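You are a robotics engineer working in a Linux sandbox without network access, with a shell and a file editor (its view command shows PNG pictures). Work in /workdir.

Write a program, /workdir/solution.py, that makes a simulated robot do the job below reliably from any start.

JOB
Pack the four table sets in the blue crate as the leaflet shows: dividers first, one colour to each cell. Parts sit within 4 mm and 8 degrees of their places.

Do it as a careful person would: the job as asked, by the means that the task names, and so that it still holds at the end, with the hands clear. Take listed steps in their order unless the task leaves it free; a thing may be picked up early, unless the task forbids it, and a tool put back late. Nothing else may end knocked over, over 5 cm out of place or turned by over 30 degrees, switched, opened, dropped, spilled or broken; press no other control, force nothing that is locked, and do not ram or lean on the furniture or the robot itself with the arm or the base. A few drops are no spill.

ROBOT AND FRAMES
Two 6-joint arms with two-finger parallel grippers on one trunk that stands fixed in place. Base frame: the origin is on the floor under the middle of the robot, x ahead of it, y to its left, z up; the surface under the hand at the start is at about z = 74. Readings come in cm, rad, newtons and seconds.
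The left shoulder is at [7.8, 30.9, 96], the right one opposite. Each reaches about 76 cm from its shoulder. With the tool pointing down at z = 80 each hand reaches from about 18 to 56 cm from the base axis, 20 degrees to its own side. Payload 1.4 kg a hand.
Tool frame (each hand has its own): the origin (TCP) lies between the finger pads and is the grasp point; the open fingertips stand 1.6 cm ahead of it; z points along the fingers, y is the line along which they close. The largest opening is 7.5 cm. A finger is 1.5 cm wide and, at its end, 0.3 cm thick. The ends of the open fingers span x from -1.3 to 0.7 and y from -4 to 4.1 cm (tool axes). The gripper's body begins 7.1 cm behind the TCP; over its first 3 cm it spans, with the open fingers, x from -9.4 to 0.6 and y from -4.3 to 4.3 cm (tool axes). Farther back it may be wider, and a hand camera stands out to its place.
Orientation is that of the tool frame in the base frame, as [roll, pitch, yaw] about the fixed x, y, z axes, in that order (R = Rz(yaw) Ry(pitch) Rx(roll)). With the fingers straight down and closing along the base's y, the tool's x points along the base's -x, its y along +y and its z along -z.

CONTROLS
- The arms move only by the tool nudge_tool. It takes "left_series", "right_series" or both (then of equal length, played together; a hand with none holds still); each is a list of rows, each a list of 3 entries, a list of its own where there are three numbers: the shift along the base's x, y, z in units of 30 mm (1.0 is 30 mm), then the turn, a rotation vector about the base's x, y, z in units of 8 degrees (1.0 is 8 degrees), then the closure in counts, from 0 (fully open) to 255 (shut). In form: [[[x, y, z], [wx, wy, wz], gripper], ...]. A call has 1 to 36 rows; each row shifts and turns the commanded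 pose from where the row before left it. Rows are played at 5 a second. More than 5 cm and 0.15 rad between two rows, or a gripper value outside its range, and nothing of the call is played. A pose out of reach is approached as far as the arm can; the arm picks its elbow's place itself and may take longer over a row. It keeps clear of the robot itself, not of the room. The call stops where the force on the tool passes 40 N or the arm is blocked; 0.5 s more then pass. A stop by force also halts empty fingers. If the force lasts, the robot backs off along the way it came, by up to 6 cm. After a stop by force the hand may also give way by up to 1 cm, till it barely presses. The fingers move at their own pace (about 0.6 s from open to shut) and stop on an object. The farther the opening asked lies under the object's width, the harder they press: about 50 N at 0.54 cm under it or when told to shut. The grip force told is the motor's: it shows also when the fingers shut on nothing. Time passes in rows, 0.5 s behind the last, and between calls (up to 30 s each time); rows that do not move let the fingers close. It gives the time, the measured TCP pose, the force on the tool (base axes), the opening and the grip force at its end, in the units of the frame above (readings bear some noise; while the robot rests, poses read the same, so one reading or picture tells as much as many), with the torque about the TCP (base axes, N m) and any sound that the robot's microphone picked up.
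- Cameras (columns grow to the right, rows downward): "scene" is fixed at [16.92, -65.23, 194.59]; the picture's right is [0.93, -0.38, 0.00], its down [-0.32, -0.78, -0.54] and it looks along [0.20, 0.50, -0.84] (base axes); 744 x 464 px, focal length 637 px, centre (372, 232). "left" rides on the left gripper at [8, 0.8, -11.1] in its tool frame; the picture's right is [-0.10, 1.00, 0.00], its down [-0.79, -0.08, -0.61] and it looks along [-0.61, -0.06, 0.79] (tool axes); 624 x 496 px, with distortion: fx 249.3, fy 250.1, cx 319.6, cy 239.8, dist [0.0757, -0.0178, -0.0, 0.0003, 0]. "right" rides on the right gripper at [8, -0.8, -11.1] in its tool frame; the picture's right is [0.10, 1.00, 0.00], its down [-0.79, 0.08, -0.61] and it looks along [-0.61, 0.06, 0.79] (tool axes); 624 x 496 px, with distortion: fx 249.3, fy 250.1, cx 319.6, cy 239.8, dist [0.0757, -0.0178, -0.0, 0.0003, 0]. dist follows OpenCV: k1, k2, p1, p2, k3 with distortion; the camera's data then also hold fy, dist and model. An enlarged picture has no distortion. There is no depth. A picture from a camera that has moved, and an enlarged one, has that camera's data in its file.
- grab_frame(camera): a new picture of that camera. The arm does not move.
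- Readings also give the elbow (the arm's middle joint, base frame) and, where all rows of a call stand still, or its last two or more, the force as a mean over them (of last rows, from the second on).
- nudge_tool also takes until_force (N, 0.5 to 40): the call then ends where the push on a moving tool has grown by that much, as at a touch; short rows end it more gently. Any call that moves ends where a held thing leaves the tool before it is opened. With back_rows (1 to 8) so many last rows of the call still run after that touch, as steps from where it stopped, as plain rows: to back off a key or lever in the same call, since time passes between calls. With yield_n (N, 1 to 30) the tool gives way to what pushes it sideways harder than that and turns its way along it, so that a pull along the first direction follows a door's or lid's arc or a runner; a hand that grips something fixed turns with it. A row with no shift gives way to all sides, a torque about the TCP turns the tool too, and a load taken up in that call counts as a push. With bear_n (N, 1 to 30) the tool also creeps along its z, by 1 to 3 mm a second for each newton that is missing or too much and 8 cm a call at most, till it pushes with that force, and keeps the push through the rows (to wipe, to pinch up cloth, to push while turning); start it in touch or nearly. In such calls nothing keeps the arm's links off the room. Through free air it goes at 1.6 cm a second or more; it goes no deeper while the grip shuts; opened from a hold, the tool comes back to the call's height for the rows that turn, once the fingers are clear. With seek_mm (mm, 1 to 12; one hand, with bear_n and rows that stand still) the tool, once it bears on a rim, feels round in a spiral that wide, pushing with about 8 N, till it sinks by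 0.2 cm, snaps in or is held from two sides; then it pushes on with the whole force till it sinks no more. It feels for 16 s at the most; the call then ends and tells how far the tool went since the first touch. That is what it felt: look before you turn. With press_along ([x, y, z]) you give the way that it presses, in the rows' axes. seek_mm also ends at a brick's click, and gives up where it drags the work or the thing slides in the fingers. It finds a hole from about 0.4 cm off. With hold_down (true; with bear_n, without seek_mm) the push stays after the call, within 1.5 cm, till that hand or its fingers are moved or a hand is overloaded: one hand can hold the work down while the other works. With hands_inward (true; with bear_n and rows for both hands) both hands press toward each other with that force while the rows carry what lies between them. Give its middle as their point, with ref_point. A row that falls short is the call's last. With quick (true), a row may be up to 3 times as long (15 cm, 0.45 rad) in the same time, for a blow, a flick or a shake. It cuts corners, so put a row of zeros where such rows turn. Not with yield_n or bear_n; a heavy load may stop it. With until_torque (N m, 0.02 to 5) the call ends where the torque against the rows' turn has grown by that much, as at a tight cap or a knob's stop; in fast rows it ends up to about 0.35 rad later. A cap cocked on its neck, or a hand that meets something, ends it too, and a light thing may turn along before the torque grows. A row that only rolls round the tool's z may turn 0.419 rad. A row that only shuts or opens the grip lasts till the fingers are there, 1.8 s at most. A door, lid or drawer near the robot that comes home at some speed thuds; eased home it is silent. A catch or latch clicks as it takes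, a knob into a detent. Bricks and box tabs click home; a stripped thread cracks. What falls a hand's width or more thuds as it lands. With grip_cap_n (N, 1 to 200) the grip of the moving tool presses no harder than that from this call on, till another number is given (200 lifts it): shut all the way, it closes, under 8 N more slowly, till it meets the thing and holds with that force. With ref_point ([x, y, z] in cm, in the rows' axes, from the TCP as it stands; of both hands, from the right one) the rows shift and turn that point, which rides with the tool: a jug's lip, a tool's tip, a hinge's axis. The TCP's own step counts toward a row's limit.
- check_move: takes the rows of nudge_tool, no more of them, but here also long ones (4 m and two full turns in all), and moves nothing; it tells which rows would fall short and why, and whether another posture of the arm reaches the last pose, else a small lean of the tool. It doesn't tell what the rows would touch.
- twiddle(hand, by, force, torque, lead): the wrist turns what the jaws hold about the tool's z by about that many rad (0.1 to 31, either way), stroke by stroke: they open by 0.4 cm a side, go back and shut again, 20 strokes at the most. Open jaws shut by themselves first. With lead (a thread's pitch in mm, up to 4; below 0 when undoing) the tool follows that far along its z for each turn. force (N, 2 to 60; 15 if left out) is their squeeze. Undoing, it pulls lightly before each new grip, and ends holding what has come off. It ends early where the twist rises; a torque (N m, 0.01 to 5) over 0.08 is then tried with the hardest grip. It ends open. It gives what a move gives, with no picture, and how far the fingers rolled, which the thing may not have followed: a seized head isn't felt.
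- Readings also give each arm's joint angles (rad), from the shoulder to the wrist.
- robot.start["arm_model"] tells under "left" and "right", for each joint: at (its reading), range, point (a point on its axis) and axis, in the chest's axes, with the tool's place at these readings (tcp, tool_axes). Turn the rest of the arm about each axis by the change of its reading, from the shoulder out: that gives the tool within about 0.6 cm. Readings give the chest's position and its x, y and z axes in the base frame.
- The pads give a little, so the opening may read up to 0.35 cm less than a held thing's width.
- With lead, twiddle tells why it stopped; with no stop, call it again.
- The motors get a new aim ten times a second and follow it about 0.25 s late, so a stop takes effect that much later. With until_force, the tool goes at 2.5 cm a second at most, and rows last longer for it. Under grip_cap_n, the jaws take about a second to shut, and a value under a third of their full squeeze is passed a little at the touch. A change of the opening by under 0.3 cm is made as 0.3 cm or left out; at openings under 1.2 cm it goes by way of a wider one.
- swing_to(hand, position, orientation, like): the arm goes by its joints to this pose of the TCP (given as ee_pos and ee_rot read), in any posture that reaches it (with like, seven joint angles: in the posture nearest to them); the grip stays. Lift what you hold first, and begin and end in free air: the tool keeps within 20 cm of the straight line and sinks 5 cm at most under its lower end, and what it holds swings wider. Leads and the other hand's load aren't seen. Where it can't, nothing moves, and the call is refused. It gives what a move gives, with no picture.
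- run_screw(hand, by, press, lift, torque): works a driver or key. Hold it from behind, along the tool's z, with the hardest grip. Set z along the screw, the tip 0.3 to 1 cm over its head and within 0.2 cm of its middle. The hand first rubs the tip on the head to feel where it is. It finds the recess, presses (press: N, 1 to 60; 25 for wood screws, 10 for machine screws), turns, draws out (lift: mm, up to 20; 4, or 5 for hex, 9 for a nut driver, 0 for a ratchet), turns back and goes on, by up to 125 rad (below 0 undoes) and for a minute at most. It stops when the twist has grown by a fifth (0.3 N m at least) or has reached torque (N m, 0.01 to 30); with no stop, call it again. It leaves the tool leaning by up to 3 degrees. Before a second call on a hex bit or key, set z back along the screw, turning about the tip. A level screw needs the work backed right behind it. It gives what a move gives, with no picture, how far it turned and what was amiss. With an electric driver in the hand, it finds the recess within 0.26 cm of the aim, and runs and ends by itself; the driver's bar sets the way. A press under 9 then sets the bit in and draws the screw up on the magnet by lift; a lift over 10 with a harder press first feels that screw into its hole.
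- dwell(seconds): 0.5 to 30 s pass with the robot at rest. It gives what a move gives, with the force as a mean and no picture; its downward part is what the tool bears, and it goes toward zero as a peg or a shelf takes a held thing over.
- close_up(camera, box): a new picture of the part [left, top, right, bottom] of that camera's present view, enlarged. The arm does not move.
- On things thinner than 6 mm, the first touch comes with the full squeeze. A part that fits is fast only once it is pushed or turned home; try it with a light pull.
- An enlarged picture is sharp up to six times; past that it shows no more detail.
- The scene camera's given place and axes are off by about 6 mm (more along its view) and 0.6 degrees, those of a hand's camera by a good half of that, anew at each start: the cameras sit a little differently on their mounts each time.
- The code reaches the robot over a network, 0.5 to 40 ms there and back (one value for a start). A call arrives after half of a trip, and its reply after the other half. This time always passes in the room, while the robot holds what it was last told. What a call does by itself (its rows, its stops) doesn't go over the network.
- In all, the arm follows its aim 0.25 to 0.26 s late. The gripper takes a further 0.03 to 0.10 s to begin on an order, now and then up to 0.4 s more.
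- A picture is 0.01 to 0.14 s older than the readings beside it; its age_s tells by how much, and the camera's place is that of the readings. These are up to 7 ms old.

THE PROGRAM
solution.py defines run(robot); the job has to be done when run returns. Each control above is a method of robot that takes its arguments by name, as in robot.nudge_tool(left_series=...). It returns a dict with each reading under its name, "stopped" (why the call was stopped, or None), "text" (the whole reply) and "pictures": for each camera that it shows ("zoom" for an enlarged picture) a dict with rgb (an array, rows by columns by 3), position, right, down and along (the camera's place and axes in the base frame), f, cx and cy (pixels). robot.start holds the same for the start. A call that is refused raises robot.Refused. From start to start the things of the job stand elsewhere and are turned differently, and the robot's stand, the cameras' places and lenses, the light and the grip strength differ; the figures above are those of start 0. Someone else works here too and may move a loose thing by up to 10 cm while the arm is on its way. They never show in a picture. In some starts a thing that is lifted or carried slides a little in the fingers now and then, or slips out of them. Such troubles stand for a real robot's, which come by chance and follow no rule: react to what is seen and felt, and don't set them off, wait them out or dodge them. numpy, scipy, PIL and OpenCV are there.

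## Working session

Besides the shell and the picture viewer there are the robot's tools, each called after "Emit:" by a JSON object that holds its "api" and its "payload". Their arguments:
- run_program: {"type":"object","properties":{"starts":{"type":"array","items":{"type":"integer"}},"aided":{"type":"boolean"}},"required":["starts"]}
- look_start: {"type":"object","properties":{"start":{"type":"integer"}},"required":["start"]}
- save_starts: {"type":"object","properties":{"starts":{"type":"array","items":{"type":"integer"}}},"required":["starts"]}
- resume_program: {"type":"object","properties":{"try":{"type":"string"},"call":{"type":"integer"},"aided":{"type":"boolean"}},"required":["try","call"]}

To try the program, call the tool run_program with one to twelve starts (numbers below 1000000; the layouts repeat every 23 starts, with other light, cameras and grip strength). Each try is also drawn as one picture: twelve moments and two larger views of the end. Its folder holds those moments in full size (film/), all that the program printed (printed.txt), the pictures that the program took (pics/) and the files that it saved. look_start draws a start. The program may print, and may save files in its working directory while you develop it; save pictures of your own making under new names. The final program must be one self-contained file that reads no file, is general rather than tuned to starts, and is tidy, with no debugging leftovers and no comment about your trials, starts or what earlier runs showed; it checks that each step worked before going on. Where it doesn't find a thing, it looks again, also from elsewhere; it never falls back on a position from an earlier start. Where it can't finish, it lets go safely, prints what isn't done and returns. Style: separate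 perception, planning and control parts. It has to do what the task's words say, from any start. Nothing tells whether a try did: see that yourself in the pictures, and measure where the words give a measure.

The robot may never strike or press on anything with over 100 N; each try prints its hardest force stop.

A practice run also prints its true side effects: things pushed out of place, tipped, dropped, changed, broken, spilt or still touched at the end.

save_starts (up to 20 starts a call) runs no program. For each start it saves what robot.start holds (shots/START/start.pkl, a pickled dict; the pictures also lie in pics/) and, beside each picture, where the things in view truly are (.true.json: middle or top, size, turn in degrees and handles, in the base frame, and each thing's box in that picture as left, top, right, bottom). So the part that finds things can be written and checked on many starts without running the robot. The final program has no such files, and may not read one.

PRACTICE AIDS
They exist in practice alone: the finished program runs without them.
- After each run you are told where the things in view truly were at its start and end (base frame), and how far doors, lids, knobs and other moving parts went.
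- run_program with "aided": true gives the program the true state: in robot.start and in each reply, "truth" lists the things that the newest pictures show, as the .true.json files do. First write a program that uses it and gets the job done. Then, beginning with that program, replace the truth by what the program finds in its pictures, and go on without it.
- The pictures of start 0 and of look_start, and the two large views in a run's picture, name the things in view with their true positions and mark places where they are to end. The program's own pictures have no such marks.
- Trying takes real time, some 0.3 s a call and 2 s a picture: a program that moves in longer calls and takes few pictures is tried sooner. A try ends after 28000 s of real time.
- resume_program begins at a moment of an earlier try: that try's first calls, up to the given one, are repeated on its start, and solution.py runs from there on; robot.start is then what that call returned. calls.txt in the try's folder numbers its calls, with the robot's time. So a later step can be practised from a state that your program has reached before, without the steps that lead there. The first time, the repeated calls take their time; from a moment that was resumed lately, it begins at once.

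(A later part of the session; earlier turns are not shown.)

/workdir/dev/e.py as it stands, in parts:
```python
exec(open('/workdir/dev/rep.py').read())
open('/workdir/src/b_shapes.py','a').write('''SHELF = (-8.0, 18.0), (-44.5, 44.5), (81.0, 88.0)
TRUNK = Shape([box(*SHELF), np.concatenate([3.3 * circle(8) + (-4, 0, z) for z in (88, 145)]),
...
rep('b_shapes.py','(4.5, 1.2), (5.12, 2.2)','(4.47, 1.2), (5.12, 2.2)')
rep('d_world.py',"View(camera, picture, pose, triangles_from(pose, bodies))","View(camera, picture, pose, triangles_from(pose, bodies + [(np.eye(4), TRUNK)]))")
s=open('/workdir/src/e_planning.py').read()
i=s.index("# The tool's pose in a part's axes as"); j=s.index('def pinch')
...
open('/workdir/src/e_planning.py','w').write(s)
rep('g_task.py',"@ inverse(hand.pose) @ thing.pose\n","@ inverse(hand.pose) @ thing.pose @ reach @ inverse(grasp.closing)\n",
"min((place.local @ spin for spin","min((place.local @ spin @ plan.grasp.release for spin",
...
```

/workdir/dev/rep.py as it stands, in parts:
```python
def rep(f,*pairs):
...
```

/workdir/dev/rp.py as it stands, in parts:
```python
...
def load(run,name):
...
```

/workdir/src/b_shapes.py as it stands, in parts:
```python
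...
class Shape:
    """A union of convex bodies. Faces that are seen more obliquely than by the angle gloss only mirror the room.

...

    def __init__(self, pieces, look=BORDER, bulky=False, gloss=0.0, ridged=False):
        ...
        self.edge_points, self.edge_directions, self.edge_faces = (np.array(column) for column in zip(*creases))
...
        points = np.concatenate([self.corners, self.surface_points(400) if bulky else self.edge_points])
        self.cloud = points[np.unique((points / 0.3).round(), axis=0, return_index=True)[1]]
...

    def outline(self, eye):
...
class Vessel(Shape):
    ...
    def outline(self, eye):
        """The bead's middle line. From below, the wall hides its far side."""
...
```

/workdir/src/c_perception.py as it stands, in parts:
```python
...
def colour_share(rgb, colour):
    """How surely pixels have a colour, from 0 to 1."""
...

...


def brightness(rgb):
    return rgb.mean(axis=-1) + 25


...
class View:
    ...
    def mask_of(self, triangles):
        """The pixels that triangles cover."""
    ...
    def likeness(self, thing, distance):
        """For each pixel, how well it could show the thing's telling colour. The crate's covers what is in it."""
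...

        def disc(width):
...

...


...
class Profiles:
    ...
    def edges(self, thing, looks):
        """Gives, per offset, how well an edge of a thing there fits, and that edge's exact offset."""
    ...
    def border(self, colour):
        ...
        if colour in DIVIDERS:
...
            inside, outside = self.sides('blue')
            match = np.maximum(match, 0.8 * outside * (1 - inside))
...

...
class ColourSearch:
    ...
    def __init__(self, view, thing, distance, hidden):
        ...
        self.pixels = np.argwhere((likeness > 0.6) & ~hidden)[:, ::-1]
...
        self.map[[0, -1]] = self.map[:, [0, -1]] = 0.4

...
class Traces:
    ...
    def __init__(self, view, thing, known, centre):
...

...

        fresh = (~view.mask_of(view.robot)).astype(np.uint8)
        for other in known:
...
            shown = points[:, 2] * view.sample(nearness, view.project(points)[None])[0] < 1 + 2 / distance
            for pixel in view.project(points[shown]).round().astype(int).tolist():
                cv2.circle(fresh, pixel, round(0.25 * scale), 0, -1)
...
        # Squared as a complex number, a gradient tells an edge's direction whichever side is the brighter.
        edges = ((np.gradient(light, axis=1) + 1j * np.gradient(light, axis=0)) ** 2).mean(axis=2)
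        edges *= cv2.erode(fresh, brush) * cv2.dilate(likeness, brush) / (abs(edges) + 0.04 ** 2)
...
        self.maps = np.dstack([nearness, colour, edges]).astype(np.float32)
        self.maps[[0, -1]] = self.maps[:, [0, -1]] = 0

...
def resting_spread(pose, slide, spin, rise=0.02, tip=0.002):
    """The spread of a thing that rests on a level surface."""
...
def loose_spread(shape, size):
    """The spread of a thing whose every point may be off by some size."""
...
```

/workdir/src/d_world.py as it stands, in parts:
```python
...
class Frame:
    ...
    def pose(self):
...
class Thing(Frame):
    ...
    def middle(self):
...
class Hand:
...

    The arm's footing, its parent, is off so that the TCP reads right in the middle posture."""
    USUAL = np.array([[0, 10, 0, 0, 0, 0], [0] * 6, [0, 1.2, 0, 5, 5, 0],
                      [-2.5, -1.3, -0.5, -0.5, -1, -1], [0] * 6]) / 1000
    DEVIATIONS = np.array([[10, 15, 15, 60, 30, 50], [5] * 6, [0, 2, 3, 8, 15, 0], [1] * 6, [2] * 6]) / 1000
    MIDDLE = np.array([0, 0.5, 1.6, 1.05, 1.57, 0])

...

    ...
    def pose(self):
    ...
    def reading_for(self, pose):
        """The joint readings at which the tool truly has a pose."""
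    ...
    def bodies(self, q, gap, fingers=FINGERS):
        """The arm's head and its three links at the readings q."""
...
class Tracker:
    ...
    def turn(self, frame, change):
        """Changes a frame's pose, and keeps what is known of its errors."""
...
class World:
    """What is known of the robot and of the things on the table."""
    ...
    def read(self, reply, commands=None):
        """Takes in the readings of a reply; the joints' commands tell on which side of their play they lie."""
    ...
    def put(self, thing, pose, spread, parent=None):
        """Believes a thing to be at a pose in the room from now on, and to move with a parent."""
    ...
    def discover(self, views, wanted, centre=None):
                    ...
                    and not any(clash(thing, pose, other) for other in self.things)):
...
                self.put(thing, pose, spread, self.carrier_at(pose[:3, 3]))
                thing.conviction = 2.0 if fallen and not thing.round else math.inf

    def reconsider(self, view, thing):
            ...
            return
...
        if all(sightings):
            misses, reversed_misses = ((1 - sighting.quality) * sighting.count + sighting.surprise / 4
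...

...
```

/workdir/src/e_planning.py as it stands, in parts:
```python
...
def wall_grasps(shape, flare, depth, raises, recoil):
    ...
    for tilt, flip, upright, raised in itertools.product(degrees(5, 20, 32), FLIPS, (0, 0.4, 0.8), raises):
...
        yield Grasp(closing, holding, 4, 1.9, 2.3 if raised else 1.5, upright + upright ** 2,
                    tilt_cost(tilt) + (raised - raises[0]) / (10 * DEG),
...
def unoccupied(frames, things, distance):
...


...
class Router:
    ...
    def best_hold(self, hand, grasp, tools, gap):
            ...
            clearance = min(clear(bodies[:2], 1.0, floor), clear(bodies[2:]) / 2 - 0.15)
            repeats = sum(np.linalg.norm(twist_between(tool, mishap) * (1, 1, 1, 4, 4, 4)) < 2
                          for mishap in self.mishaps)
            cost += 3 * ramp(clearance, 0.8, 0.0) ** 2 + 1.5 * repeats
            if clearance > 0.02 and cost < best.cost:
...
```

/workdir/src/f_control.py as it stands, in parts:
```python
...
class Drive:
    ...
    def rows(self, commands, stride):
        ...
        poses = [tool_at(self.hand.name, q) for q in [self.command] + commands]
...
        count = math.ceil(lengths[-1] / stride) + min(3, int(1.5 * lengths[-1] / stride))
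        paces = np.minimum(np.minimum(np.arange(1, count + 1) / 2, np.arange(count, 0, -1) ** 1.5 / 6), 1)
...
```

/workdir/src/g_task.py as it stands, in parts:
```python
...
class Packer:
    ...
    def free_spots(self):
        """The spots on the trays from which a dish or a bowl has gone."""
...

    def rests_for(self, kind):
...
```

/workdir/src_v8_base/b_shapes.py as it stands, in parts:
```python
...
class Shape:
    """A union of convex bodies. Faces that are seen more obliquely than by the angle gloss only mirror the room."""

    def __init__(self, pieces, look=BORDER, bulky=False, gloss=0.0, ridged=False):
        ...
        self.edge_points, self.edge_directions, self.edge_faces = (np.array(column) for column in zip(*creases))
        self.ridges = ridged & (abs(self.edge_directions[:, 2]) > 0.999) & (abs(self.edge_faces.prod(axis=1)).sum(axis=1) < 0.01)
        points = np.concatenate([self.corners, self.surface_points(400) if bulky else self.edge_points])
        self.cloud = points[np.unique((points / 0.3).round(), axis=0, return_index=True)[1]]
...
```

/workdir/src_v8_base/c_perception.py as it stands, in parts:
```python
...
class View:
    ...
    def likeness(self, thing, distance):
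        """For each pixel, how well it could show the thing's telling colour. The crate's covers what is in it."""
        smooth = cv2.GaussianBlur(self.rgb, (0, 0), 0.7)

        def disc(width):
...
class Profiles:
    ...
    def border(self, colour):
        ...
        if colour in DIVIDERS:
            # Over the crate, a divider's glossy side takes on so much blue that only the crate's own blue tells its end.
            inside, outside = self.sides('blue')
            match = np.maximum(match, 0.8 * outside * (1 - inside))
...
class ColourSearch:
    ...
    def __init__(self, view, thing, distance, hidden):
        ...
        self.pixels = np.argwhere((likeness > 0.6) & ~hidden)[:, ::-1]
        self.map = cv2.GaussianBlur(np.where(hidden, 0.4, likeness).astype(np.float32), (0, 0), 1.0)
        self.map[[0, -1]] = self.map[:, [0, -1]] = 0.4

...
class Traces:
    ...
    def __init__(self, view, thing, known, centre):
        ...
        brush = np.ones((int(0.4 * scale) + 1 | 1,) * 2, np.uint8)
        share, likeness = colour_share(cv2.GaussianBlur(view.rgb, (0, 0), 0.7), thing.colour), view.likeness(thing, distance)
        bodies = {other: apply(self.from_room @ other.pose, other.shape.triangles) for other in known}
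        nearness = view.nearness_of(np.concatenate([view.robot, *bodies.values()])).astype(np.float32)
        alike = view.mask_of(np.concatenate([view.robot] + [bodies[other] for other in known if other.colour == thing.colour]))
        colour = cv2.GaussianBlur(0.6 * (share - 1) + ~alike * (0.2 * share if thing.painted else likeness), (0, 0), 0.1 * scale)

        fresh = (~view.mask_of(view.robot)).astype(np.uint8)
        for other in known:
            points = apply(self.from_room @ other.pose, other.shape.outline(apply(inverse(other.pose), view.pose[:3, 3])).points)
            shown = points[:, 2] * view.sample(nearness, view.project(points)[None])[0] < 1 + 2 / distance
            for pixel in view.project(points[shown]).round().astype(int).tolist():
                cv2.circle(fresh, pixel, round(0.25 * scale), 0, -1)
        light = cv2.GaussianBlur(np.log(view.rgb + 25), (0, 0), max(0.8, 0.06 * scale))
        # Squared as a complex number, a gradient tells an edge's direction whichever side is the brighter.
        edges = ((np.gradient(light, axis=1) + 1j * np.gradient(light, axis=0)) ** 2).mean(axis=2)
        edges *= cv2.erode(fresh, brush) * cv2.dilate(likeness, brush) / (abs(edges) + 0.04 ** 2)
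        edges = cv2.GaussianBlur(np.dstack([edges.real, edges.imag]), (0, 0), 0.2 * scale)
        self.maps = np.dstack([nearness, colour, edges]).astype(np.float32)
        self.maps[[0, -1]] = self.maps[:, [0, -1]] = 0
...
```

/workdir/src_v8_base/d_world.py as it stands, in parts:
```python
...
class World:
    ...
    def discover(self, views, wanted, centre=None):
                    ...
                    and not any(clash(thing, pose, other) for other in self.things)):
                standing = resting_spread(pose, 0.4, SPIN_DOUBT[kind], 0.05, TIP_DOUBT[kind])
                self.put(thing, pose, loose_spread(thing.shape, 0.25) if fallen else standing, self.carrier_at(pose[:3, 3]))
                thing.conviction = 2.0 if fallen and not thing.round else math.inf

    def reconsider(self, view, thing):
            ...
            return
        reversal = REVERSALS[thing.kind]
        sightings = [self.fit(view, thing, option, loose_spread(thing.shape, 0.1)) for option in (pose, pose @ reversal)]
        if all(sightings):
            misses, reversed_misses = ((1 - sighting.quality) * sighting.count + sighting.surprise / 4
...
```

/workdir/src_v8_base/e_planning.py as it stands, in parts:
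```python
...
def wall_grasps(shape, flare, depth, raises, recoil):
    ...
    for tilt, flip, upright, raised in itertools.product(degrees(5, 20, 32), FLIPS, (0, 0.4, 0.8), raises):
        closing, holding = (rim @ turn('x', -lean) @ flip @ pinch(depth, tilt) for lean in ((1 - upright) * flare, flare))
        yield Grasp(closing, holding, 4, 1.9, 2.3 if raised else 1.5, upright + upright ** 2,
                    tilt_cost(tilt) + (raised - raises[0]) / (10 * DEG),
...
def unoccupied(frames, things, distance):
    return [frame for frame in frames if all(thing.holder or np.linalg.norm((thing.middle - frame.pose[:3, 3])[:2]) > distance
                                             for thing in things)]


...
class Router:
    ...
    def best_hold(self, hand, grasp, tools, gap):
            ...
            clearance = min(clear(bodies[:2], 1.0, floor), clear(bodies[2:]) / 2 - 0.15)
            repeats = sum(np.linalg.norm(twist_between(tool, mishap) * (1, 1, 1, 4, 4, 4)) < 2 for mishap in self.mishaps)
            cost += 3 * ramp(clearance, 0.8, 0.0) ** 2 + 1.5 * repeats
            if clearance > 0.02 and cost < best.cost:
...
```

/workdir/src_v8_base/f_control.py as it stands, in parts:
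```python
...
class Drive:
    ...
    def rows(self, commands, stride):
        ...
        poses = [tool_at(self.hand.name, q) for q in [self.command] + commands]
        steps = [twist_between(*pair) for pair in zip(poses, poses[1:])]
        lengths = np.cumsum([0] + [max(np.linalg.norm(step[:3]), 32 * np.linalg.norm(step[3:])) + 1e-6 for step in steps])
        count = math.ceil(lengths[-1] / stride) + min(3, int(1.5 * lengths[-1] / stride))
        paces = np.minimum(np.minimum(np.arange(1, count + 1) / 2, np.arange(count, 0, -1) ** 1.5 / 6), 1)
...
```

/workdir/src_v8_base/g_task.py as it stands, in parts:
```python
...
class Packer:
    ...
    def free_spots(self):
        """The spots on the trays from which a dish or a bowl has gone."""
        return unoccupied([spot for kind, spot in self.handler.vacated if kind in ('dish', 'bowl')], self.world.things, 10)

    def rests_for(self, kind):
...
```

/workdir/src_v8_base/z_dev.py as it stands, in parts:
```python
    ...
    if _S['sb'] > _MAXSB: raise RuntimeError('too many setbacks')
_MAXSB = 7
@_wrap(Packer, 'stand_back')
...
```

```bash
cd /workdir && grep -n "sag :=" src/g_task.py && python3 - <<'E'
exec(open('/workdir/dev/rep.py').read())
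rep('b_shapes.py', '''        self.ridges = ridged & (abs(self.edge_directions[:, 2]) > 0.999) & (abs(self.edge_faces.prod(axis=1)).sum(axis=1) < 0.01)
''', '''        square = abs(self.edge_faces.prod(axis=1)).sum(axis=1) < 0.01
        self.ridges = ridged & square & (abs(self.edge_directions[:, 2]) > 0.999)
''', '''    """A union of convex bodies. Faces that are seen more obliquely than by the angle gloss only mirror the room."""
''', '''    """A union of convex bodies. Faces that are seen more obliquely than by the angle gloss only mirror the room.

    The cloud of points covers the edges, or the faces of a bulky shape. A ridged one shows its upright edges."""
''')
rep('c_perception.py', '''            # Over the crate, a divider's glossy side takes on so much blue that only the crate's own blue tells its end.
''', '''            # Over the crate, a divider's glossy side turns so bluish that only the crate's own blue tells its end.
''', '''        share, likeness = colour_share(cv2.GaussianBlur(view.rgb, (0, 0), 0.7), thing.colour), view.likeness(thing, distance)
''', '', '''        alike = view.mask_of(np.concatenate([view.robot] + [bodies[other] for other in known if other.colour == thing.colour]))
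        colour = cv2.GaussianBlur(0.6 * (share - 1) + ~alike * (0.2 * share if thing.painted else likeness), (0, 0), 0.1 * scale)
''', '''
        share, likeness = colour_share(blurred(view.rgb, 0.7), thing.colour), view.likeness(thing, distance)
        alike = [bodies[other] for other in known if other.colour == thing.colour]
        unclaimed = ~view.mask_of(np.concatenate([view.robot] + alike))
        colour = blurred(0.6 * (share - 1) + unclaimed * (0.2 * share if thing.painted else likeness), 0.1 * scale)
''', '''            points = apply(self.from_room @ other.pose, other.shape.outline(apply(inverse(other.pose), view.pose[:3, 3])).points)
''', '''            pose = self.from_room @ other.pose
            points = apply(pose, other.shape.outline(inverse(pose)[:3, 3]).points)
''', '''        light = cv2.GaussianBlur(np.log(view.rgb + 25), (0, 0), max(0.8, 0.06 * scale))
''', '''        light = blurred(np.log(view.rgb + 25), max(0.8, 0.06 * scale))
''', '''        edges = cv2.GaussianBlur(np.dstack([edges.real, edges.imag]), (0, 0), 0.2 * scale)
''', '''        edges = blurred(np.dstack([edges.real, edges.imag]), 0.2 * scale)
''', '''        smooth = cv2.GaussianBlur(self.rgb, (0, 0), 0.7)
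''', '''        smooth = blurred(self.rgb, 0.7)
''', '''        self.map = cv2.GaussianBlur(np.where(hidden, 0.4, likeness).astype(np.float32), (0, 0), 1.0)
''', '''        self.map = blurred(np.where(hidden, 0.4, likeness).astype(np.float32), 1.0)
''', '''def brightness(rgb):
''', '''def blurred(image, width):
    return cv2.GaussianBlur(image, (0, 0), width)


def brightness(rgb):
''')
rep('d_world.py', '''    USUAL = np.array([[0, 10, 0, 0, 0, 0], [0] * 6, [0, 1.2, 0, 5, 5, 0], [-2.5, -1.3, -0.5, -0.5, -1, -1], [0] * 6]) / 1000
    DEVIATIONS = np.array([[10, 15, 15, 60, 30, 50], [5] * 6, [0, 2, 3, 8, 15, 0], [1] * 6, [2] * 6]) / 1000
''', '''    USUAL = np.array([[0, 10, 0, 0, 0, 0], [0] * 6, [0, 1.2, 0, 5, 5, 0],
                      [-2.5, -1.3, -0.5, -0.5, -1, -1], [0] * 6]) / 1000
    DEVIATIONS = np.array([[10, 15, 15, 60, 30, 50], [5] * 6, [0, 2, 3, 8, 15, 0], [1] * 6, [2] * 6]) / 1000
''', '''                standing = resting_spread(pose, 0.4, SPIN_DOUBT[kind], 0.05, TIP_DOUBT[kind])
                self.put(thing, pose, loose_spread(thing.shape, 0.25) if fallen else standing, self.carrier_at(pose[:3, 3]))
''', '''                spread = (loose_spread(thing.shape, 0.25) if fallen
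                          else resting_spread(pose, 0.4, SPIN_DOUBT[kind], 0.05, TIP_DOUBT[kind]))
                self.put(thing, pose, spread, self.carrier_at(pose[:3, 3]))
''', '''        reversal = REVERSALS[thing.kind]
        sightings = [self.fit(view, thing, option, loose_spread(thing.shape, 0.1)) for option in (pose, pose @ reversal)]
''', '''        reversal, spread = REVERSALS[thing.kind], loose_spread(thing.shape, 0.1)
        sightings = [self.fit(view, thing, option, spread) for option in (pose, pose @ reversal)]
''')
rep('e_planning.py', '''        closing, holding = (rim @ turn('x', -lean) @ flip @ pinch(depth, tilt) for lean in ((1 - upright) * flare, flare))
''', '''        closing, holding = (rim @ turn('x', -share * flare) @ flip @ pinch(depth, tilt) for share in (1 - upright, 1))
''', '''    return [frame for frame in frames if all(thing.holder or np.linalg.norm((thing.middle - frame.pose[:3, 3])[:2]) > distance
                                             for thing in things)]
''', '''    taken = [thing.middle[:2] for thing in things if not thing.holder]
    return [frame for frame in frames if all(math.dist(spot, frame.pose[:2, 3]) > distance for spot in taken)]
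''', '''            repeats = sum(np.linalg.norm(twist_between(tool, mishap) * (1, 1, 1, 4, 4, 4)) < 2 for mishap in self.mishaps)
''', '''            repeats = sum(np.linalg.norm(twist_between(tool, mishap) * (1, 1, 1, 4, 4, 4)) < 2
                          for mishap in self.mishaps)
''')
rep('f_control.py', '''        steps = [twist_between(*pair) for pair in zip(poses, poses[1:])]
        lengths = np.cumsum([0] + [max(np.linalg.norm(step[:3]), 32 * np.linalg.norm(step[3:])) + 1e-6 for step in steps])
''', '''        steps = [np.linalg.norm(twist_between(*pair).reshape(2, 3), axis=1) for pair in zip(poses, poses[1:])]
        lengths = np.cumsum([0] + [max(distance, 32 * angle) + 1e-6 for distance, angle in steps])
''')
rep('g_task.py', '''        return unoccupied([spot for kind, spot in self.handler.vacated if kind in ('dish', 'bowl')], self.world.things, 10)
''', '''        spots = [spot for kind, spot in self.handler.vacated if kind in ('dish', 'bowl')]
        return unoccupied(spots, self.world.things, 10)
''')
E
awk 'length > 120 {print FILENAME":"FNR": "$0}' src/[a-g]_*.py; sed -i 's/^_MAXSB = 7/_MAXSB = 12/' src/z_dev.py; sh dev/build.sh; ls dev/t*.py | tr '\n' ' '; head -3 dev/t6.py dev/t26.py; ls runs/024_start106/d*.pkl
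```

```text
164:        if (sag := tool[2, 3] - hand.pose[2, 3]) > 0.45:
2689 solution.py
dev/t1.py dev/t10.py dev/t11.py dev/t12.py dev/t13.py dev/t14.py dev/t15.py dev/t16.py dev/t17.py dev/t18.py dev/t19.py dev/t2.py dev/t20.py dev/t21.py dev/t22.py dev/t23.py dev/t24.py dev/t25.py dev/t26.py dev/t27.py dev/t28.py dev/t29.py dev/t3.py dev/t30.py dev/t31.py dev/t32.py dev/t33.py dev/t34.py dev/t35.py dev/t36.py dev/t37.py dev/t38.py dev/t39.py dev/t4.py dev/t40.py dev/t5.py dev/t6.py dev/t7.py dev/t8.py dev/t9.py dev/tile.py ==> dev/t6.py <==
exec(open('/workdir/dev/h.py').read())
def truth_world(s):
    st=pickle.load(open(f'/workdir/shots/{s}/start.pkl','rb')); w=World(st)

==> dev/t26.py <==
# plan from random fallen poses
exec(open('/workdir/dev/t6.py').read().split("if __name__")[0])
rng=np.random.default_rng(1)
runs/024_start106/d043.pkl
runs/024_start106/d181.pkl
runs/024_start106/d307.pkl
runs/024_start106/d434.pkl
```

```bash
cd /workdir && cat > /tmp/s.py <<'E'
exec(open('/workdir/dev/rp.py').read())
for n in ('d181','d307','d434'):
    w,V,a=load('024_start106',n); old=list(w.things); t0=time.time(); w.discover(V,*a)
    print(n,[(str(t),t.middle.round(1),round(tilt_of(t.pose)/DEG)) for t in w.things if t not in old],round(time.time()-t0))
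w=World(pickle.load(open('/workdir/shots/0/start.pkl','rb'))); h=w.hands['left']; d=Drive(h)
print(len(d.rows(d.commands_along(np.linspace(h.reading,folded(60),8)),3.6)), h.pose[:3,3], h.reading_for(h.pose)-h.reading)
E
python3 /tmp/s.py; grep FOUND runs/024_start106/log.txt | tail -3 | cut -c1-150; sed -n '/if __name__/,$p' dev/t6.py | head -20
```

```text
d181 [('green dish', array([37.9, 36.6, 75.6]), 0)] 2
d307 [('green bowl', array([49.6, -9.4, 76.8]), 0)] 3
d434 [('green cup', array([60.6, 38.5, 77.3]), 0)] 3
14 [28.28 42.91 95.85] [-0.  0.  0. -0. -0. -0.]
 181  311.7 FOUND 19 gdis18 [37.9 36.6 74.4] true-est [0.1 0.4 0.7] tilt 0/0 MISSING {}
 307  540.8 FOUND 19 gbow19 [49.5 -9.3 74.4]  MISSING {}
 434  783.2 FOUND 19 gcup20 [60.6 38.5 74.4]  MISSING {}
if __name__=='__main__':
  for s in map(int,sys.argv[2:]):
    w=truth_world(s); t0=time.time(); out=''; p=packer(w)
    while (pl:=p.open_places()):
        t,g,_=p.choose(pl); o=' '+t.kind[0]
        if t.kind[:3] in sys.argv[1]:
          for rests in (p.rests_for(t.kind),[]):
            c=Router(w,t).best_route(g,rests)
            if not c.take: o+='XXXX'; break
            o+='%s%.1f'%(c.take.hand.name[0].upper(),c.take.cost+c.put.cost)+'H'*(c.put.hand is not c.take.hand)
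            if t.kind=='divider': o+=gs(c.take)+gs(c.put)*(c.put.hand is not c.take.hand)
            elif t.kind=='spoon': o+='e'*(c.take.grasp.entry_gap>5)
            elif t.kind=='cup': o+='t%.0f'%(180-tilt_of(c.take.grasp.holding)/DEG)
            if c.stop is g: break
            w.put(t,c.stop.pose,spread_of(.1,.01),c.stop.parent); o+='>'
          out+=o
        if t.parent is None: p.handler.vacated.append((t.kind,Frame(t.pose)))
        w.put(t,g.pose,spread_of(.1,.01),w.crate)
    print(s,w.crate.pose[:2,3].round().astype(int),out,'%.0fs'%(time.time()-t0),flush=True)
```

```bash
cd /workdir && rm -rf src_v8_base && cp -r src src_v8
```

```text
(no output)
```

Emit:
{"api": "run_program", "payload": {"starts": [184,189,193,199,201,203,206,187]}}

```text
start 184: the program ran to its end; ended at 1118 s after 694 calls; force stops 0; side effects: none; picture: runs/028_start184/film.png
truly, at the start (base frame, cm): blue crate middle [44.5, 12.0, 76.3], turned -90.0 degrees; yellow divider middle [56.5, -19.0, 76.5], turned -90.0 degrees; red divider middle [59.8, -19.0, 76.5], turned -90.0 degrees; white side dish middle [33.9, 49.4, 75.6], turned -91.0 degrees; white soup bowl middle [34.5, -9.5, 76.7], turned -90.0 degrees; white tasting cup middle [56.8, 53.4, 77.2], turned -91.0 degrees; white soup spoon middle [33.0, -31.8, 80.7], turned -90.0 degrees; green side dish middle [33.7, 35.9, 75.6], turned -91.0 degrees; green soup bowl middle [34.5, -21.3, 76.7], turned -90.0 degrees; green tasting cup middle [56.7, 45.6, 77.2], turned -91.0 degrees; green soup spoon middle [38.6, -31.8, 80.7], turned -90.0 degrees; white side dish middle [46.4, 49.2, 75.6], turned -91.0 degrees; white soup bowl middle [46.7, -21.3, 76.7], turned -90.0 degrees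; white tasting cup middle [56.5, 30.0, 77.2], turned -91.0 degrees; white soup spoon middle [44.2, -31.8, 80.7], turned -90.0 degrees; green side dish middle [46.1, 33.5, 75.6], turned 90.0 degrees
truly, at the end (base frame, cm): blue crate middle [44.4, 12.0, 76.3], turned -90.0 degrees; yellow divider middle [44.4, 12.0, 76.5], turned -90.0 degrees; red divider middle [44.4, 12.0, 76.5], turned 180.0 degrees; white side dish middle [51.0, 5.7, 75.6], turned -143.0 degrees; white soup bowl middle [38.1, 18.4, 77.2], turned -33.0 degrees; white tasting cup middle [37.9, 18.4, 78.5], turned -151.0 degrees; white soup spoon middle [33.0, 23.3, 80.7], turned 44.0 degrees; green side dish middle [38.0, 5.4, 75.6], turned -138.0 degrees; green soup bowl middle [37.9, 5.5, 77.2], turned -4.0 degrees; green tasting cup middle [37.9, 5.4, 78.5], turned -46.0 degrees; green soup spoon middle [55.8, 23.4, 80.7], turned -45.0 degrees; white side dish middle [38.0, 18.5, 75.6], turned -169.0 degrees; white soup bowl middle [50.9, 5.6, 77.2], turned 12.0 degrees; white tasting cup middle [51.0, 5.4, 78.5], turned -166.0 degrees; white soup spoon middle [55.7, 0.7, 80.7], turned -137.0 degrees; green side dish middle [50.8, 18.4, 75.6], turned 120.0 degrees
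All parts are packed.
real 2038 s cpu 64

start 189: the program ran to its end; ended at 1239 s after 730 calls; force stops 0; side effects: none; picture: runs/028_start189/film.png
truly, at the start (base frame, cm): blue crate middle [49.5, 22.0, 76.3], turned -90.0 degrees; yellow divider middle [60.8, -10.1, 76.5], turned -91.0 degrees; red divider middle [64.1, -10.2, 76.5], turned -91.0 degrees; white side dish middle [39.7, 59.2, 75.6], turned -90.0 degrees; white soup bowl middle [39.0, -0.1, 76.7], turned -91.0 degrees; white tasting cup middle [62.5, 63.5, 77.2], turned -90.0 degrees; white soup spoon middle [37.0, -22.4, 80.7], turned -91.0 degrees; green side dish middle [39.7, 45.7, 75.6], turned -90.0 degrees; green soup bowl middle [38.7, -11.9, 76.7], turned -91.0 degrees; green tasting cup middle [62.5, 55.7, 77.2], turned -90.0 degrees; green soup spoon middle [42.6, -22.5, 80.7], turned -91.0 degrees; white side dish middle [52.2, 59.2, 75.6], turned -90.0 degrees; white soup bowl middle [50.9, -12.2, 76.7], turned -91.0 degrees; white tasting cup middle [62.5, 40.1, 77.2], turned -90.0 degrees; white soup spoon middle [48.2, -22.6, 80.7], turned -91.0 degrees; green side dish middle [52.2, 45.7, 75.6], turned -90.0 degrees
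truly, at the end (base frame, cm): blue crate middle [49.5, 22.0, 76.3], turned -90.0 degrees; yellow divider middle [49.5, 21.9, 76.5], turned -90.0 degrees; red divider middle [49.5, 22.0, 76.5], turned 0.0 degrees; white side dish middle [43.2, 28.4, 75.6], turned -160.0 degrees; white soup bowl middle [56.1, 15.5, 77.2], turned -8.0 degrees; white tasting cup middle [43.1, 28.4, 78.5], turned 134.0 degrees; white soup spoon middle [38.2, 33.3, 80.7], turned 46.0 degrees; green side dish middle [55.9, 28.6, 75.6], turned -119.0 degrees; green soup bowl middle [43.1, 15.6, 77.2], turned -34.0 degrees; green tasting cup middle [56.0, 28.4, 78.5], turned -164.0 degrees; green soup spoon middle [60.9, 33.4, 80.7], turned -45.0 degrees; white side dish middle [56.1, 15.5, 75.6], turned -115.0 degrees; white soup bowl middle [43.0, 28.5, 77.2], turned 76.0 degrees; white tasting cup middle [56.0, 15.7, 78.5], turned -88.0 degrees; white soup spoon middle [60.9, 10.7, 80.7], turned -135.0 degrees; green side dish middle [43.0, 15.5, 75.6], turned -76.0 degrees
All parts are packed.
real 2225 s cpu 68

start 193: the program ran to its end; ended at 1090 s after 646 calls; force stops 0; side effects: none; picture: runs/028_start193/film.png
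truly, at the start (base frame, cm): blue crate middle [43.6, 11.9, 76.3], turned -90.0 degrees; yellow divider middle [54.7, -19.4, 76.5], turned -90.0 degrees; red divider middle [58.0, -19.4, 76.5], turned -90.0 degrees; white side dish middle [34.7, 49.2, 75.6], turned -90.0 degrees; white soup bowl middle [32.6, -10.0, 76.7], turned -90.0 degrees; white tasting cup middle [57.5, 53.5, 77.2], turned -90.0 degrees; white soup spoon middle [31.3, -32.3, 80.7], turned -90.0 degrees; green side dish middle [32.5, 32.9, 75.6], turned -6.0 degrees; green soup bowl middle [32.7, -21.8, 76.7], turned -90.0 degrees; green tasting cup middle [57.5, 45.7, 77.2], turned -90.0 degrees; green soup spoon middle [36.9, -32.3, 80.7], turned -90.0 degrees; white side dish middle [47.2, 49.2, 75.6], turned -90.0 degrees; white soup bowl middle [44.9, -21.8, 76.7], turned -90.0 degrees; white tasting cup middle [57.5, 30.1, 77.2], turned -90.0 degrees; white soup spoon middle [42.5, -32.3, 80.7], turned -90.0 degrees; green side dish middle [47.2, 35.7, 75.6], turned -90.0 degrees
truly, at the end (base frame, cm): blue crate middle [43.6, 11.9, 76.3], turned -90.0 degrees; yellow divider middle [43.6, 11.9, 76.5], turned -90.0 degrees; red divider middle [43.6, 11.9, 76.5], turned -180.0 degrees; white side dish middle [50.3, 5.2, 75.6], turned -127.0 degrees; white soup bowl middle [37.2, 18.5, 77.2], turned -115.0 degrees; white tasting cup middle [37.1, 18.3, 78.5], turned 120.0 degrees; white soup spoon middle [54.8, 0.6, 80.7], turned -139.0 degrees; green side dish middle [50.1, 18.3, 75.6], turned 61.0 degrees; green soup bowl middle [37.0, 5.5, 77.2], turned -4.0 degrees; green tasting cup middle [37.2, 5.5, 78.5], turned -138.0 degrees; green soup spoon middle [54.9, 23.3, 80.7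], turned -44.0 degrees; white side dish middle [37.2, 18.2, 75.6], turned -168.0 degrees; white soup bowl middle [50.0, 5.6, 77.2], turned 13.0 degrees; white tasting cup middle [49.9, 5.4, 78.5], turned -164.0 degrees; white soup spoon middle [32.3, 23.2, 80.7], turned 45.0 degrees; green side dish middle [37.1, 5.3, 75.6], turned -60.0 degrees
Setback: the green cup is not where it was.
All parts are packed.
real 1980 s cpu 61

start 199: the program ran to its end; ended at 1146 s after 674 calls; force stops 0; side effects: none; picture: runs/028_start199/film.png
truly, at the start (base frame, cm): blue crate middle [42.9, 21.7, 76.3], turned -92.0 degrees; yellow divider middle [57.0, -9.6, 76.5], turned -89.0 degrees; red divider middle [60.3, -9.6, 76.5], turned -89.0 degrees; white side dish middle [34.7, 59.2, 75.6], turned -90.0 degrees; white soup bowl middle [34.9, -0.6, 76.7], turned -89.0 degrees; white tasting cup middle [57.5, 63.5, 77.2], turned -90.0 degrees; white soup spoon middle [33.8, -22.9, 80.7], turned -89.0 degrees; green side dish middle [33.3, 43.7, 75.6], turned -90.0 degrees; green soup bowl middle [35.1, -12.4, 76.7], turned -89.0 degrees; green tasting cup middle [57.5, 55.7, 77.2], turned -90.0 degrees; green soup spoon middle [39.4, -22.8, 80.7], turned -89.0 degrees; white side dish middle [47.2, 59.2, 75.6], turned -90.0 degrees; white soup bowl middle [47.3, -12.1, 76.7], turned -89.0 degrees; white tasting cup middle [57.5, 40.1, 77.2], turned -90.0 degrees; white soup spoon middle [45.0, -22.7, 80.7], turned -89.0 degrees; green side dish middle [47.2, 45.7, 75.6], turned -90.0 degrees
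truly, at the end (base frame, cm): blue crate middle [42.9, 21.7, 76.3], turned -92.0 degrees; yellow divider middle [42.9, 21.7, 76.5], turned -92.0 degrees; red divider middle [42.8, 21.6, 76.5], turned -2.0 degrees; white side dish middle [49.2, 14.9, 75.6], turned -92.0 degrees; white soup bowl middle [49.2, 15.0, 77.2], turned -14.0 degrees; white tasting cup middle [49.1, 14.9, 78.5], turned -92.0 degrees; white soup spoon middle [53.8, 9.9, 80.7], turned -139.0 degrees; green side dish middle [36.2, 15.6, 75.6], turned -151.0 degrees; green soup bowl middle [49.6, 27.8, 77.2], turned -19.0 degrees; green tasting cup middle [36.1, 15.5, 78.5], turned 163.0 degrees; green soup spoon middle [54.6, 32.6, 80.7], turned -45.0 degrees; white side dish middle [36.7, 28.6, 75.6], turned -122.0 degrees; white soup bowl middle [36.6, 28.4, 77.2], turned -109.0 degrees; white tasting cup middle [36.6, 28.5, 78.5], turned -49.0 degrees; white soup spoon middle [32.1, 33.4, 80.7], turned 43.0 degrees; green side dish middle [49.6, 27.9, 75.6], turned -74.0 degrees
Setback: the green dish is not where it was.
All parts are packed.
real 2044 s cpu 64

start 201: the program ran to its end; ended at 1123 s after 664 calls; force stops 0; side effects: none; picture: runs/028_start201/film.png
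truly, at the start (base frame, cm): blue crate middle [49.2, 16.9, 76.3], turned -90.0 degrees; yellow divider middle [56.6, -14.6, 76.5], turned -90.0 degrees; red divider middle [59.9, -14.6, 76.5], turned -90.0 degrees; white side dish middle [34.7, 54.2, 75.6], turned -90.0 degrees; white soup bowl middle [34.6, -5.1, 76.7], turned -90.0 degrees; white tasting cup middle [57.5, 58.5, 77.2], turned -90.0 degrees; white soup spoon middle [33.1, -27.4, 80.7], turned -90.0 degrees; green side dish middle [34.7, 40.7, 75.6], turned -90.0 degrees; green soup bowl middle [34.6, -16.9, 76.7], turned -90.0 degrees; green tasting cup middle [57.5, 50.7, 77.2], turned -90.0 degrees; green soup spoon middle [38.7, -27.4, 80.7], turned -90.0 degrees; white side dish middle [47.2, 54.2, 75.6], turned -90.0 degrees; white soup bowl middle [46.8, -16.9, 76.7], turned -90.0 degrees; white tasting cup middle [57.5, 35.1, 77.2], turned -90.0 degrees; white soup spoon middle [44.3, -27.4, 80.7], turned -90.0 degrees; green side dish middle [47.2, 40.7, 75.6], turned -90.0 degrees
truly, at the end (base frame, cm): blue crate middle [49.2, 16.9, 76.3], turned -90.0 degrees; yellow divider middle [49.2, 16.9, 76.5], turned -90.0 degrees; red divider middle [49.2, 16.8, 76.5], turned 0.0 degrees; white side dish middle [42.6, 23.2, 75.6], turned -179.0 degrees; white soup bowl middle [55.8, 10.5, 77.2], turned -33.0 degrees; white tasting cup middle [55.7, 10.4, 78.5], turned -119.0 degrees; white soup spoon middle [37.7, 28.1, 80.7], turned 45.0 degrees; green side dish middle [55.7, 23.5, 75.6], turned -49.0 degrees; green soup bowl middle [55.7, 23.4, 77.2], turned -68.0 degrees; green tasting cup middle [42.6, 10.4, 78.5], turned -104.0 degrees; green soup spoon middle [60.4, 28.3,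 80.7], turned -44.0 degrees; white side dish middle [55.7, 10.4, 75.6], turned -89.0 degrees; white soup bowl middle [42.5, 23.4, 77.2], turned 49.0 degrees; white tasting cup middle [42.8, 23.4, 78.5], turned -150.0 degrees; white soup spoon middle [60.6, 5.6, 80.7], turned -137.0 degrees; green side dish middle [42.6, 10.4, 75.6], turned -74.0 degrees
All parts are packed.
real 2006 s cpu 64

start 203: the program ran to its end; ended at 1028 s after 623 calls; force stops 0; side effects: none; picture: runs/028_start203/film.png
truly, at the start (base frame, cm): blue crate middle [44.5, 17.0, 76.3], turned -90.0 degrees; yellow divider middle [56.7, -14.3, 76.5], turned -91.0 degrees; red divider middle [60.0, -14.4, 76.5], turned -91.0 degrees; white side dish middle [34.7, 54.2, 75.6], turned -90.0 degrees; white soup bowl middle [34.9, -4.5, 76.7], turned -91.0 degrees; white tasting cup middle [57.5, 58.5, 77.2], turned -90.0 degrees; white soup spoon middle [33.1, -26.8, 80.7], turned -91.0 degrees; green side dish middle [34.7, 40.7, 75.6], turned -90.0 degrees; green soup bowl middle [34.7, -16.3, 76.7], turned -91.0 degrees; green tasting cup middle [57.5, 50.7, 77.2], turned -90.0 degrees; green soup spoon middle [38.7, -26.9, 80.7], turned -91.0 degrees; white side dish middle [47.2, 54.2, 75.6], turned -90.0 degrees; white soup bowl middle [46.9, -16.5, 76.7], turned -91.0 degrees; white tasting cup middle [57.5, 35.1, 77.2], turned -90.0 degrees; white soup spoon middle [44.3, -26.9, 80.7], turned -91.0 degrees; green side dish middle [47.2, 40.7, 75.6], turned -90.0 degrees
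truly, at the end (base frame, cm): blue crate middle [44.5, 17.0, 76.3], turned -90.0 degrees; yellow divider middle [44.5, 17.0, 76.5], turned -90.0 degrees; red divider middle [44.5, 17.0, 76.5], turned 0.0 degrees; white side dish middle [50.9, 10.6, 75.6], turned -180.0 degrees; white soup bowl middle [38.1, 23.5, 77.2], turned -3.0 degrees; white tasting cup middle [37.9, 23.4, 78.5], turned -105.0 degrees; white soup spoon middle [33.1, 28.3, 80.7], turned 45.0 degrees; green side dish middle [51.0, 23.3, 75.6], turned -58.0 degrees; green soup bowl middle [38.1, 10.6, 77.2], turned -4.0 degrees; green tasting cup middle [38.0, 10.5, 78.5], turned 164.0 degrees; green soup spoon middle [33.2, 5.7, 80.7], turned 135.0 degrees; white side dish middle [38.1, 23.4, 75.6], turned 180.0 degrees; white soup bowl middle [51.1, 10.5, 77.2], turned -1.0 degrees; white tasting cup middle [51.1, 10.4, 78.5], turned -60.0 degrees; white soup spoon middle [55.8, 5.6, 80.7], turned -135.0 degrees; green side dish middle [38.1, 10.3, 75.6], turned -150.0 degrees
All parts are packed.
real 1840 s cpu 59

start 206: the program ran to its end; ended at 1165 s after 672 calls; force stops 0; side effects: none; picture: runs/028_start206/film.png
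truly, at the start (base frame, cm): blue crate middle [44.5, 22.0, 76.3], turned -90.0 degrees; yellow divider middle [56.5, -9.0, 76.5], turned -90.0 degrees; red divider middle [59.8, -9.0, 76.5], turned -90.0 degrees; white side dish middle [34.7, 59.2, 75.6], turned -90.0 degrees; white soup bowl middle [34.5, 0.5, 76.7], turned -90.0 degrees; white tasting cup middle [57.5, 63.5, 77.2], turned -90.0 degrees; white soup spoon middle [33.0, -21.8, 80.7], turned -90.0 degrees; green side dish middle [34.7, 45.7, 75.6], turned -90.0 degrees; green soup bowl middle [34.5, -11.3, 76.7], turned -90.0 degrees; green tasting cup middle [57.5, 55.7, 77.2], turned -90.0 degrees; green soup spoon middle [38.6, -21.8, 80.7], turned -90.0 degrees; white side dish middle [47.2, 59.2, 75.6], turned -90.0 degrees; white soup bowl middle [46.7, -11.3, 76.7], turned -90.0 degrees; white tasting cup middle [57.5, 40.1, 77.2], turned -90.0 degrees; white soup spoon middle [44.2, -21.8, 80.7], turned -90.0 degrees; green side dish middle [47.2, 45.7, 75.6], turned -90.0 degrees
truly, at the end (base frame, cm): blue crate middle [44.5, 22.0, 76.3], turned -90.0 degrees; yellow divider middle [44.5, 22.0, 76.5], turned -90.0 degrees; red divider middle [44.5, 22.0, 76.5], turned 0.0 degrees; white side dish middle [50.9, 15.6, 75.6], turned -106.0 degrees; white soup bowl middle [38.1, 28.4, 77.2], turned -33.0 degrees; white tasting cup middle [37.8, 28.5, 78.5], turned -165.0 degrees; white soup spoon middle [33.1, 33.3, 80.7], turned 46.0 degrees; green side dish middle [37.9, 15.6, 75.6], turned -76.0 degrees; green soup bowl middle [50.7, 28.6, 77.2], turned 37.0 degrees; green tasting cup middle [37.9, 15.6, 78.5], turned -60.0 degrees; green soup spoon middle [55.8, 33.4, 80.7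], turned -44.0 degrees; white side dish middle [38.0, 28.6, 75.6], turned -74.0 degrees; white soup bowl middle [51.1, 15.5, 77.2], turned 3.0 degrees; white tasting cup middle [51.0, 15.4, 78.5], turned -103.0 degrees; white soup spoon middle [55.8, 10.7, 80.7], turned -135.0 degrees; green side dish middle [50.8, 28.6, 75.6], turned -81.0 degrees
Setback: the left arm was stopped: stopped in row 8 (left hand): the held thing left the tool; the commanded pose is now the measured one.
All parts are packed.
real 2000 s cpu 76

start 187: the program ran to its end; ended at 1129 s after 689 calls; force stops 0; side effects: none; picture: runs/028_start187/film.png
truly, at the start (base frame, cm): blue crate middle [39.5, 7.0, 76.3], turned -90.0 degrees; yellow divider middle [51.5, -24.0, 76.5], turned -90.0 degrees; red divider middle [54.8, -24.0, 76.5], turned -90.0 degrees; white side dish middle [29.7, 44.2, 75.6], turned -90.0 degrees; white soup bowl middle [29.5, -14.5, 76.7], turned -90.0 degrees; white tasting cup middle [52.5, 48.5, 77.2], turned -90.0 degrees; white soup spoon middle [28.0, -36.8, 80.7], turned -90.0 degrees; green side dish middle [29.7, 30.7, 75.6], turned -90.0 degrees; green soup bowl middle [29.5, -26.3, 76.7], turned -90.0 degrees; green tasting cup middle [52.5, 40.7, 77.2], turned -90.0 degrees; green soup spoon middle [33.6, -36.8, 80.7], turned -90.0 degrees; white side dish middle [42.2, 44.2, 75.6], turned -90.0 degrees; white soup bowl middle [41.7, -26.3, 76.7], turned -90.0 degrees; white tasting cup middle [52.5, 25.1, 77.2], turned -90.0 degrees; white soup spoon middle [39.2, -36.8, 80.7], turned -90.0 degrees; green side dish middle [42.2, 30.7, 75.6], turned -90.0 degrees
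truly, at the end (base frame, cm): blue crate middle [39.5, 7.0, 76.3], turned -90.0 degrees; yellow divider middle [39.5, 7.0, 76.5], turned -90.0 degrees; red divider middle [39.6, 7.0, 76.5], turned -180.0 degrees; white side dish middle [46.0, 0.5, 75.6], turned 89.0 degrees; white soup bowl middle [33.2, 13.6, 77.2], turned -117.0 degrees; white tasting cup middle [33.0, 13.2, 78.5], turned 135.0 degrees; white soup spoon middle [50.8, -4.4, 80.7], turned -135.0 degrees; green side dish middle [32.9, 0.4, 75.6], turned -99.0 degrees; green soup bowl middle [32.9, 0.4, 77.2], turned 26.0 degrees; green tasting cup middle [45.9, 13.5, 78.5], turned 150.0 degrees; green soup spoon middle [28.2, -4.3, 80.7], turned 135.0 degrees; white side dish middle [33.1, 13.5, 75.6], turned -150.0 degrees; white soup bowl middle [46.1, 0.6, 77.2], turned -38.0 degrees; white tasting cup middle [46.0, 0.7, 78.5], turned -60.0 degrees; white soup spoon middle [28.2, 18.3, 80.7], turned 47.0 degrees; green side dish middle [46.0, 13.6, 75.6], turned -105.0 degrees
All parts are packed.
real 2055 s cpu 65
```

```bash
cd /workdir && for r in runs/028_*; do echo $r; grep -E "FINAL [yl]" $r/log.txt | cut -c13-; done; grep -E "PLACED" runs/028_start193/log.txt | cut -c1-90
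```

```text
runs/028_start184
FINAL look_over moved wcup0:0.1 gcup6:0.1 wcup7:0.1 gcup9:0.1 wspo10:0.3 gspo11:0.8 wspo12:1.0 gspo17:0.2
FINAL ydiv:0.13/1 rdiv:0.23/2 gdis:0.09/1 wdis:0.59/1 wdis:0.22/1 gdis:0.35/1 gbow:0.41/1 wbow:0.24/1 wbow:0.35/1 gbow:0.20/1 gcup:0.24/1 wcup:0.40/2 wcup:0.19/1 gcup:0.29/1 gspo:0.59/1 wspo:0.15/1 wspo:0.71/1 gspo:0.21/1
runs/028_start187
FINAL look_over moved wcup3:0.2 gcup7:0.2 gcup9:0.4 wcup10:0.1 gspo12:1.0 wspo13:0.8 wspo14:0.7 gspo15:0.2
FINAL ydiv:0.18/1 rdiv:0.19/1 gdis:0.33/1 wdis:0.19/1 wdis:0.19/1 gdis:0.47/1 gbow:0.53/1 wbow:0.31/2 wbow:0.61/1 gbow:0.39/1 gcup:0.09/2 wcup:0.63/1 wcup:0.64/1 gcup:0.52/1 gspo:0.38/1 wspo:0.58/1 wspo:0.29/1 gspo:0.29/1
runs/028_start189
FINAL look_over moved wcup0:0.1 gcup8:0.7 wspo9:0.4 gcup10:0.2 wcup12:0.2 gspo13:0.4 wspo15:0.8 gspo16:0.7
FINAL ydiv:0.26/1 rdiv:0.19/1 gdis:0.33/1 wdis:0.31/1 wdis:0.43/1 gdis:0.15/1 gbow:0.07/1 wbow:0.40/1 wbow:0.19/1 gbow:0.20/1 gcup:0.25/1 wcup:0.50/1 wcup:0.34/1 gcup:0.45/1 gspo:0.56/1 wspo:0.32/1 wspo:0.21/1 gspo:0.43/1
runs/028_start193
FINAL look_over moved wcup6:0.1 gcup7:0.0 wcup9:0.2 wspo13:0.3 wspo14:0.2 gspo15:0.2 gspo16:0.3 gcup18:0.4
FINAL ydiv:0.16/1 rdiv:0.12/1 gdis:0.20/1 wdis:0.82/1 wdis:0.40/1 gdis:0.30/1 gbow:0.33/1 wbow:0.31/1 wbow:0.21/1 gbow:0.18/1 gcup:0.34/1 wcup:0.26/1 wcup:0.19/1 gcup:0.25/2 gspo:0.27/1 wspo:0.39/1 wspo:0.28/1 gspo:0.19/1
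runs/028_start199
FINAL look_over moved wcup3:0.1 gcup8:0.3 wcup9:0.1 gcup11:0.1 wspo12:2.4 gspo13:0.3 wspo14:0.4 gspo15:0.2
FINAL ydiv:0.15/1 rdiv:0.22/1 gdis:0.23/2 wdis:0.19/1 wdis:0.69/1 gdis:0.39/1 gbow:0.12/1 wbow:0.21/1 wbow:0.31/1 gbow:0.16/1 gcup:0.45/1 wcup:0.24/1 wcup:0.38/1 gcup:0.34/1 gspo:0.41/1 wspo:0.92/1 wspo:0.26/1 gspo:0.37/1
runs/028_start201
FINAL look_over moved wcup4:0.1 gcup5:0.4 wcup6:0.1 gcup8:0.1 wspo10:0.5 gspo12:0.9 gspo13:0.3 wspo15:0.1
FINAL ydiv:0.20/1 rdiv:0.16/1 gdis:0.42/1 wdis:0.09/1 wdis:0.21/1 gdis:0.32/1 gbow:0.40/1 wbow:0.35/1 wbow:0.34/1 gbow:0.55/1 gcup:0.16/1 wcup:0.18/1 wcup:0.62/2 gcup:0.23/1 gspo:0.28/1 wspo:0.43/1 wspo:0.28/1 gspo:0.34/1
runs/028_start203
FINAL look_over moved wspo3:0.2 wspo9:0.4 gspo10:0.8 gcup11:0.2 wcup12:0.1 gspo13:0.3 wcup14:0.1 gcup15:0.4
FINAL ydiv:0.14/1 rdiv:0.13/1 gdis:0.35/1 wdis:0.25/1 wdis:0.19/1 gdis:0.64/1 gbow:0.08/1 wbow:0.44/1 wbow:0.29/1 gbow:0.22/1 gcup:0.25/1 wcup:0.45/1 wcup:0.46/1 gcup:0.09/1 gspo:0.63/1 wspo:0.53/1 wspo:0.32/1 gspo:0.18/1
runs/028_start206
FINAL look_over moved wspo2:0.4 gspo3:1.4 wspo5:0.2 gcup9:0.4 gcup10:0.2 gspo12:0.1 wcup15:0.1 wcup16:0.1
FINAL ydiv:0.14/1 rdiv:0.13/1 gdis:0.26/1 wdis:0.14/1 wdis:0.38/1 gdis:0.33/1 gbow:0.64/1 wbow:0.26/1 wbow:0.38/1 gbow:0.49/2 gcup:0.15/1 wcup:0.38/1 wcup:0.45/1 gcup:0.18/1 gspo:0.15/1 wspo:0.28/1 wspo:0.29/1 gspo:0.47/1
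  84  156.1 PLACED ydiv10 [ 0.4 -0.4  0. ] tilt 0.4 misfit 0.16 
 125  215.9 PLACED rdiv17 [-0.1  0.   0. ] tilt 0.1 misfit 0.03 
 149  255.1 PLACED gdis1 [ 0.4 -0.4 -0.1] tilt 0.0 misfit 0.15 
 172  294.9 PLACED wdis2 [ 2.6 -2.4  0. ] tilt 0.2 misfit 0.89 
 195  329.6 PLACED gdis3 [ 0.2 -1.  -0.1] tilt 0.0 misfit 0.26 
 218  368.4 PLACED wdis4 [ 0.9 -0.8  0. ] tilt 0.1 misfit 0.29 
 247  412.7 PLACED gbow8 [ 0.2 -1.2  0.2] tilt 0.4 misfit 0.33 
 273  456.0 PLACED wbow12 [ 0.3  0.9 -0. ] tilt 0.0 misfit 0.24 
 302  505.1 PLACED wbow0 [-0.   1.1  0.1] tilt 0.4 misfit 0.29 
 328  546.5 PLACED gbow5 [-0.6  0.4 -0.1] tilt 0.2 misfit 0.15 
 351  590.5 PLACED wcup6 [-0.5 -0.9 -0. ] tilt 0.4 misfit 0.25 
 371  621.6 PLACED gcup7 [ 1.  -1.2  0. ] tilt 0.3 misfit 0.36 
 399  669.9 PLACED wcup9 [-0.9 -0.8  0.2] tilt 0.1 misfit 0.32 
 442  748.6 PLACED gcup18 [1.4 1.1 0.1] tilt 0.7 misfit 0.39 
 474  802.1 PLACED wspo14 [-0.3  0.5  0. ] tilt 0.6 misfit 0.27 
 505  853.9 PLACED wspo14 [ 0.1 -0.5 -0.1] tilt 0.9 misfit 0.42 
 544  915.6 PLACED gspo16 [-0.6 -0.9 -0. ] tilt 0.6 misfit 0.11 
 572  958.3 PLACED gspo16 [ 0.3 -0.3  0. ] tilt 0.9 misfit 0.29 
 607 1014.5 PLACED wspo13 [-0.3  0.3 -0.1] tilt 0.5 misfit 0.22 
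 639 1069.2 PLACED gspo15 [ 0.2  0.  -0.1] tilt 0.9 misfit 0.21 
```

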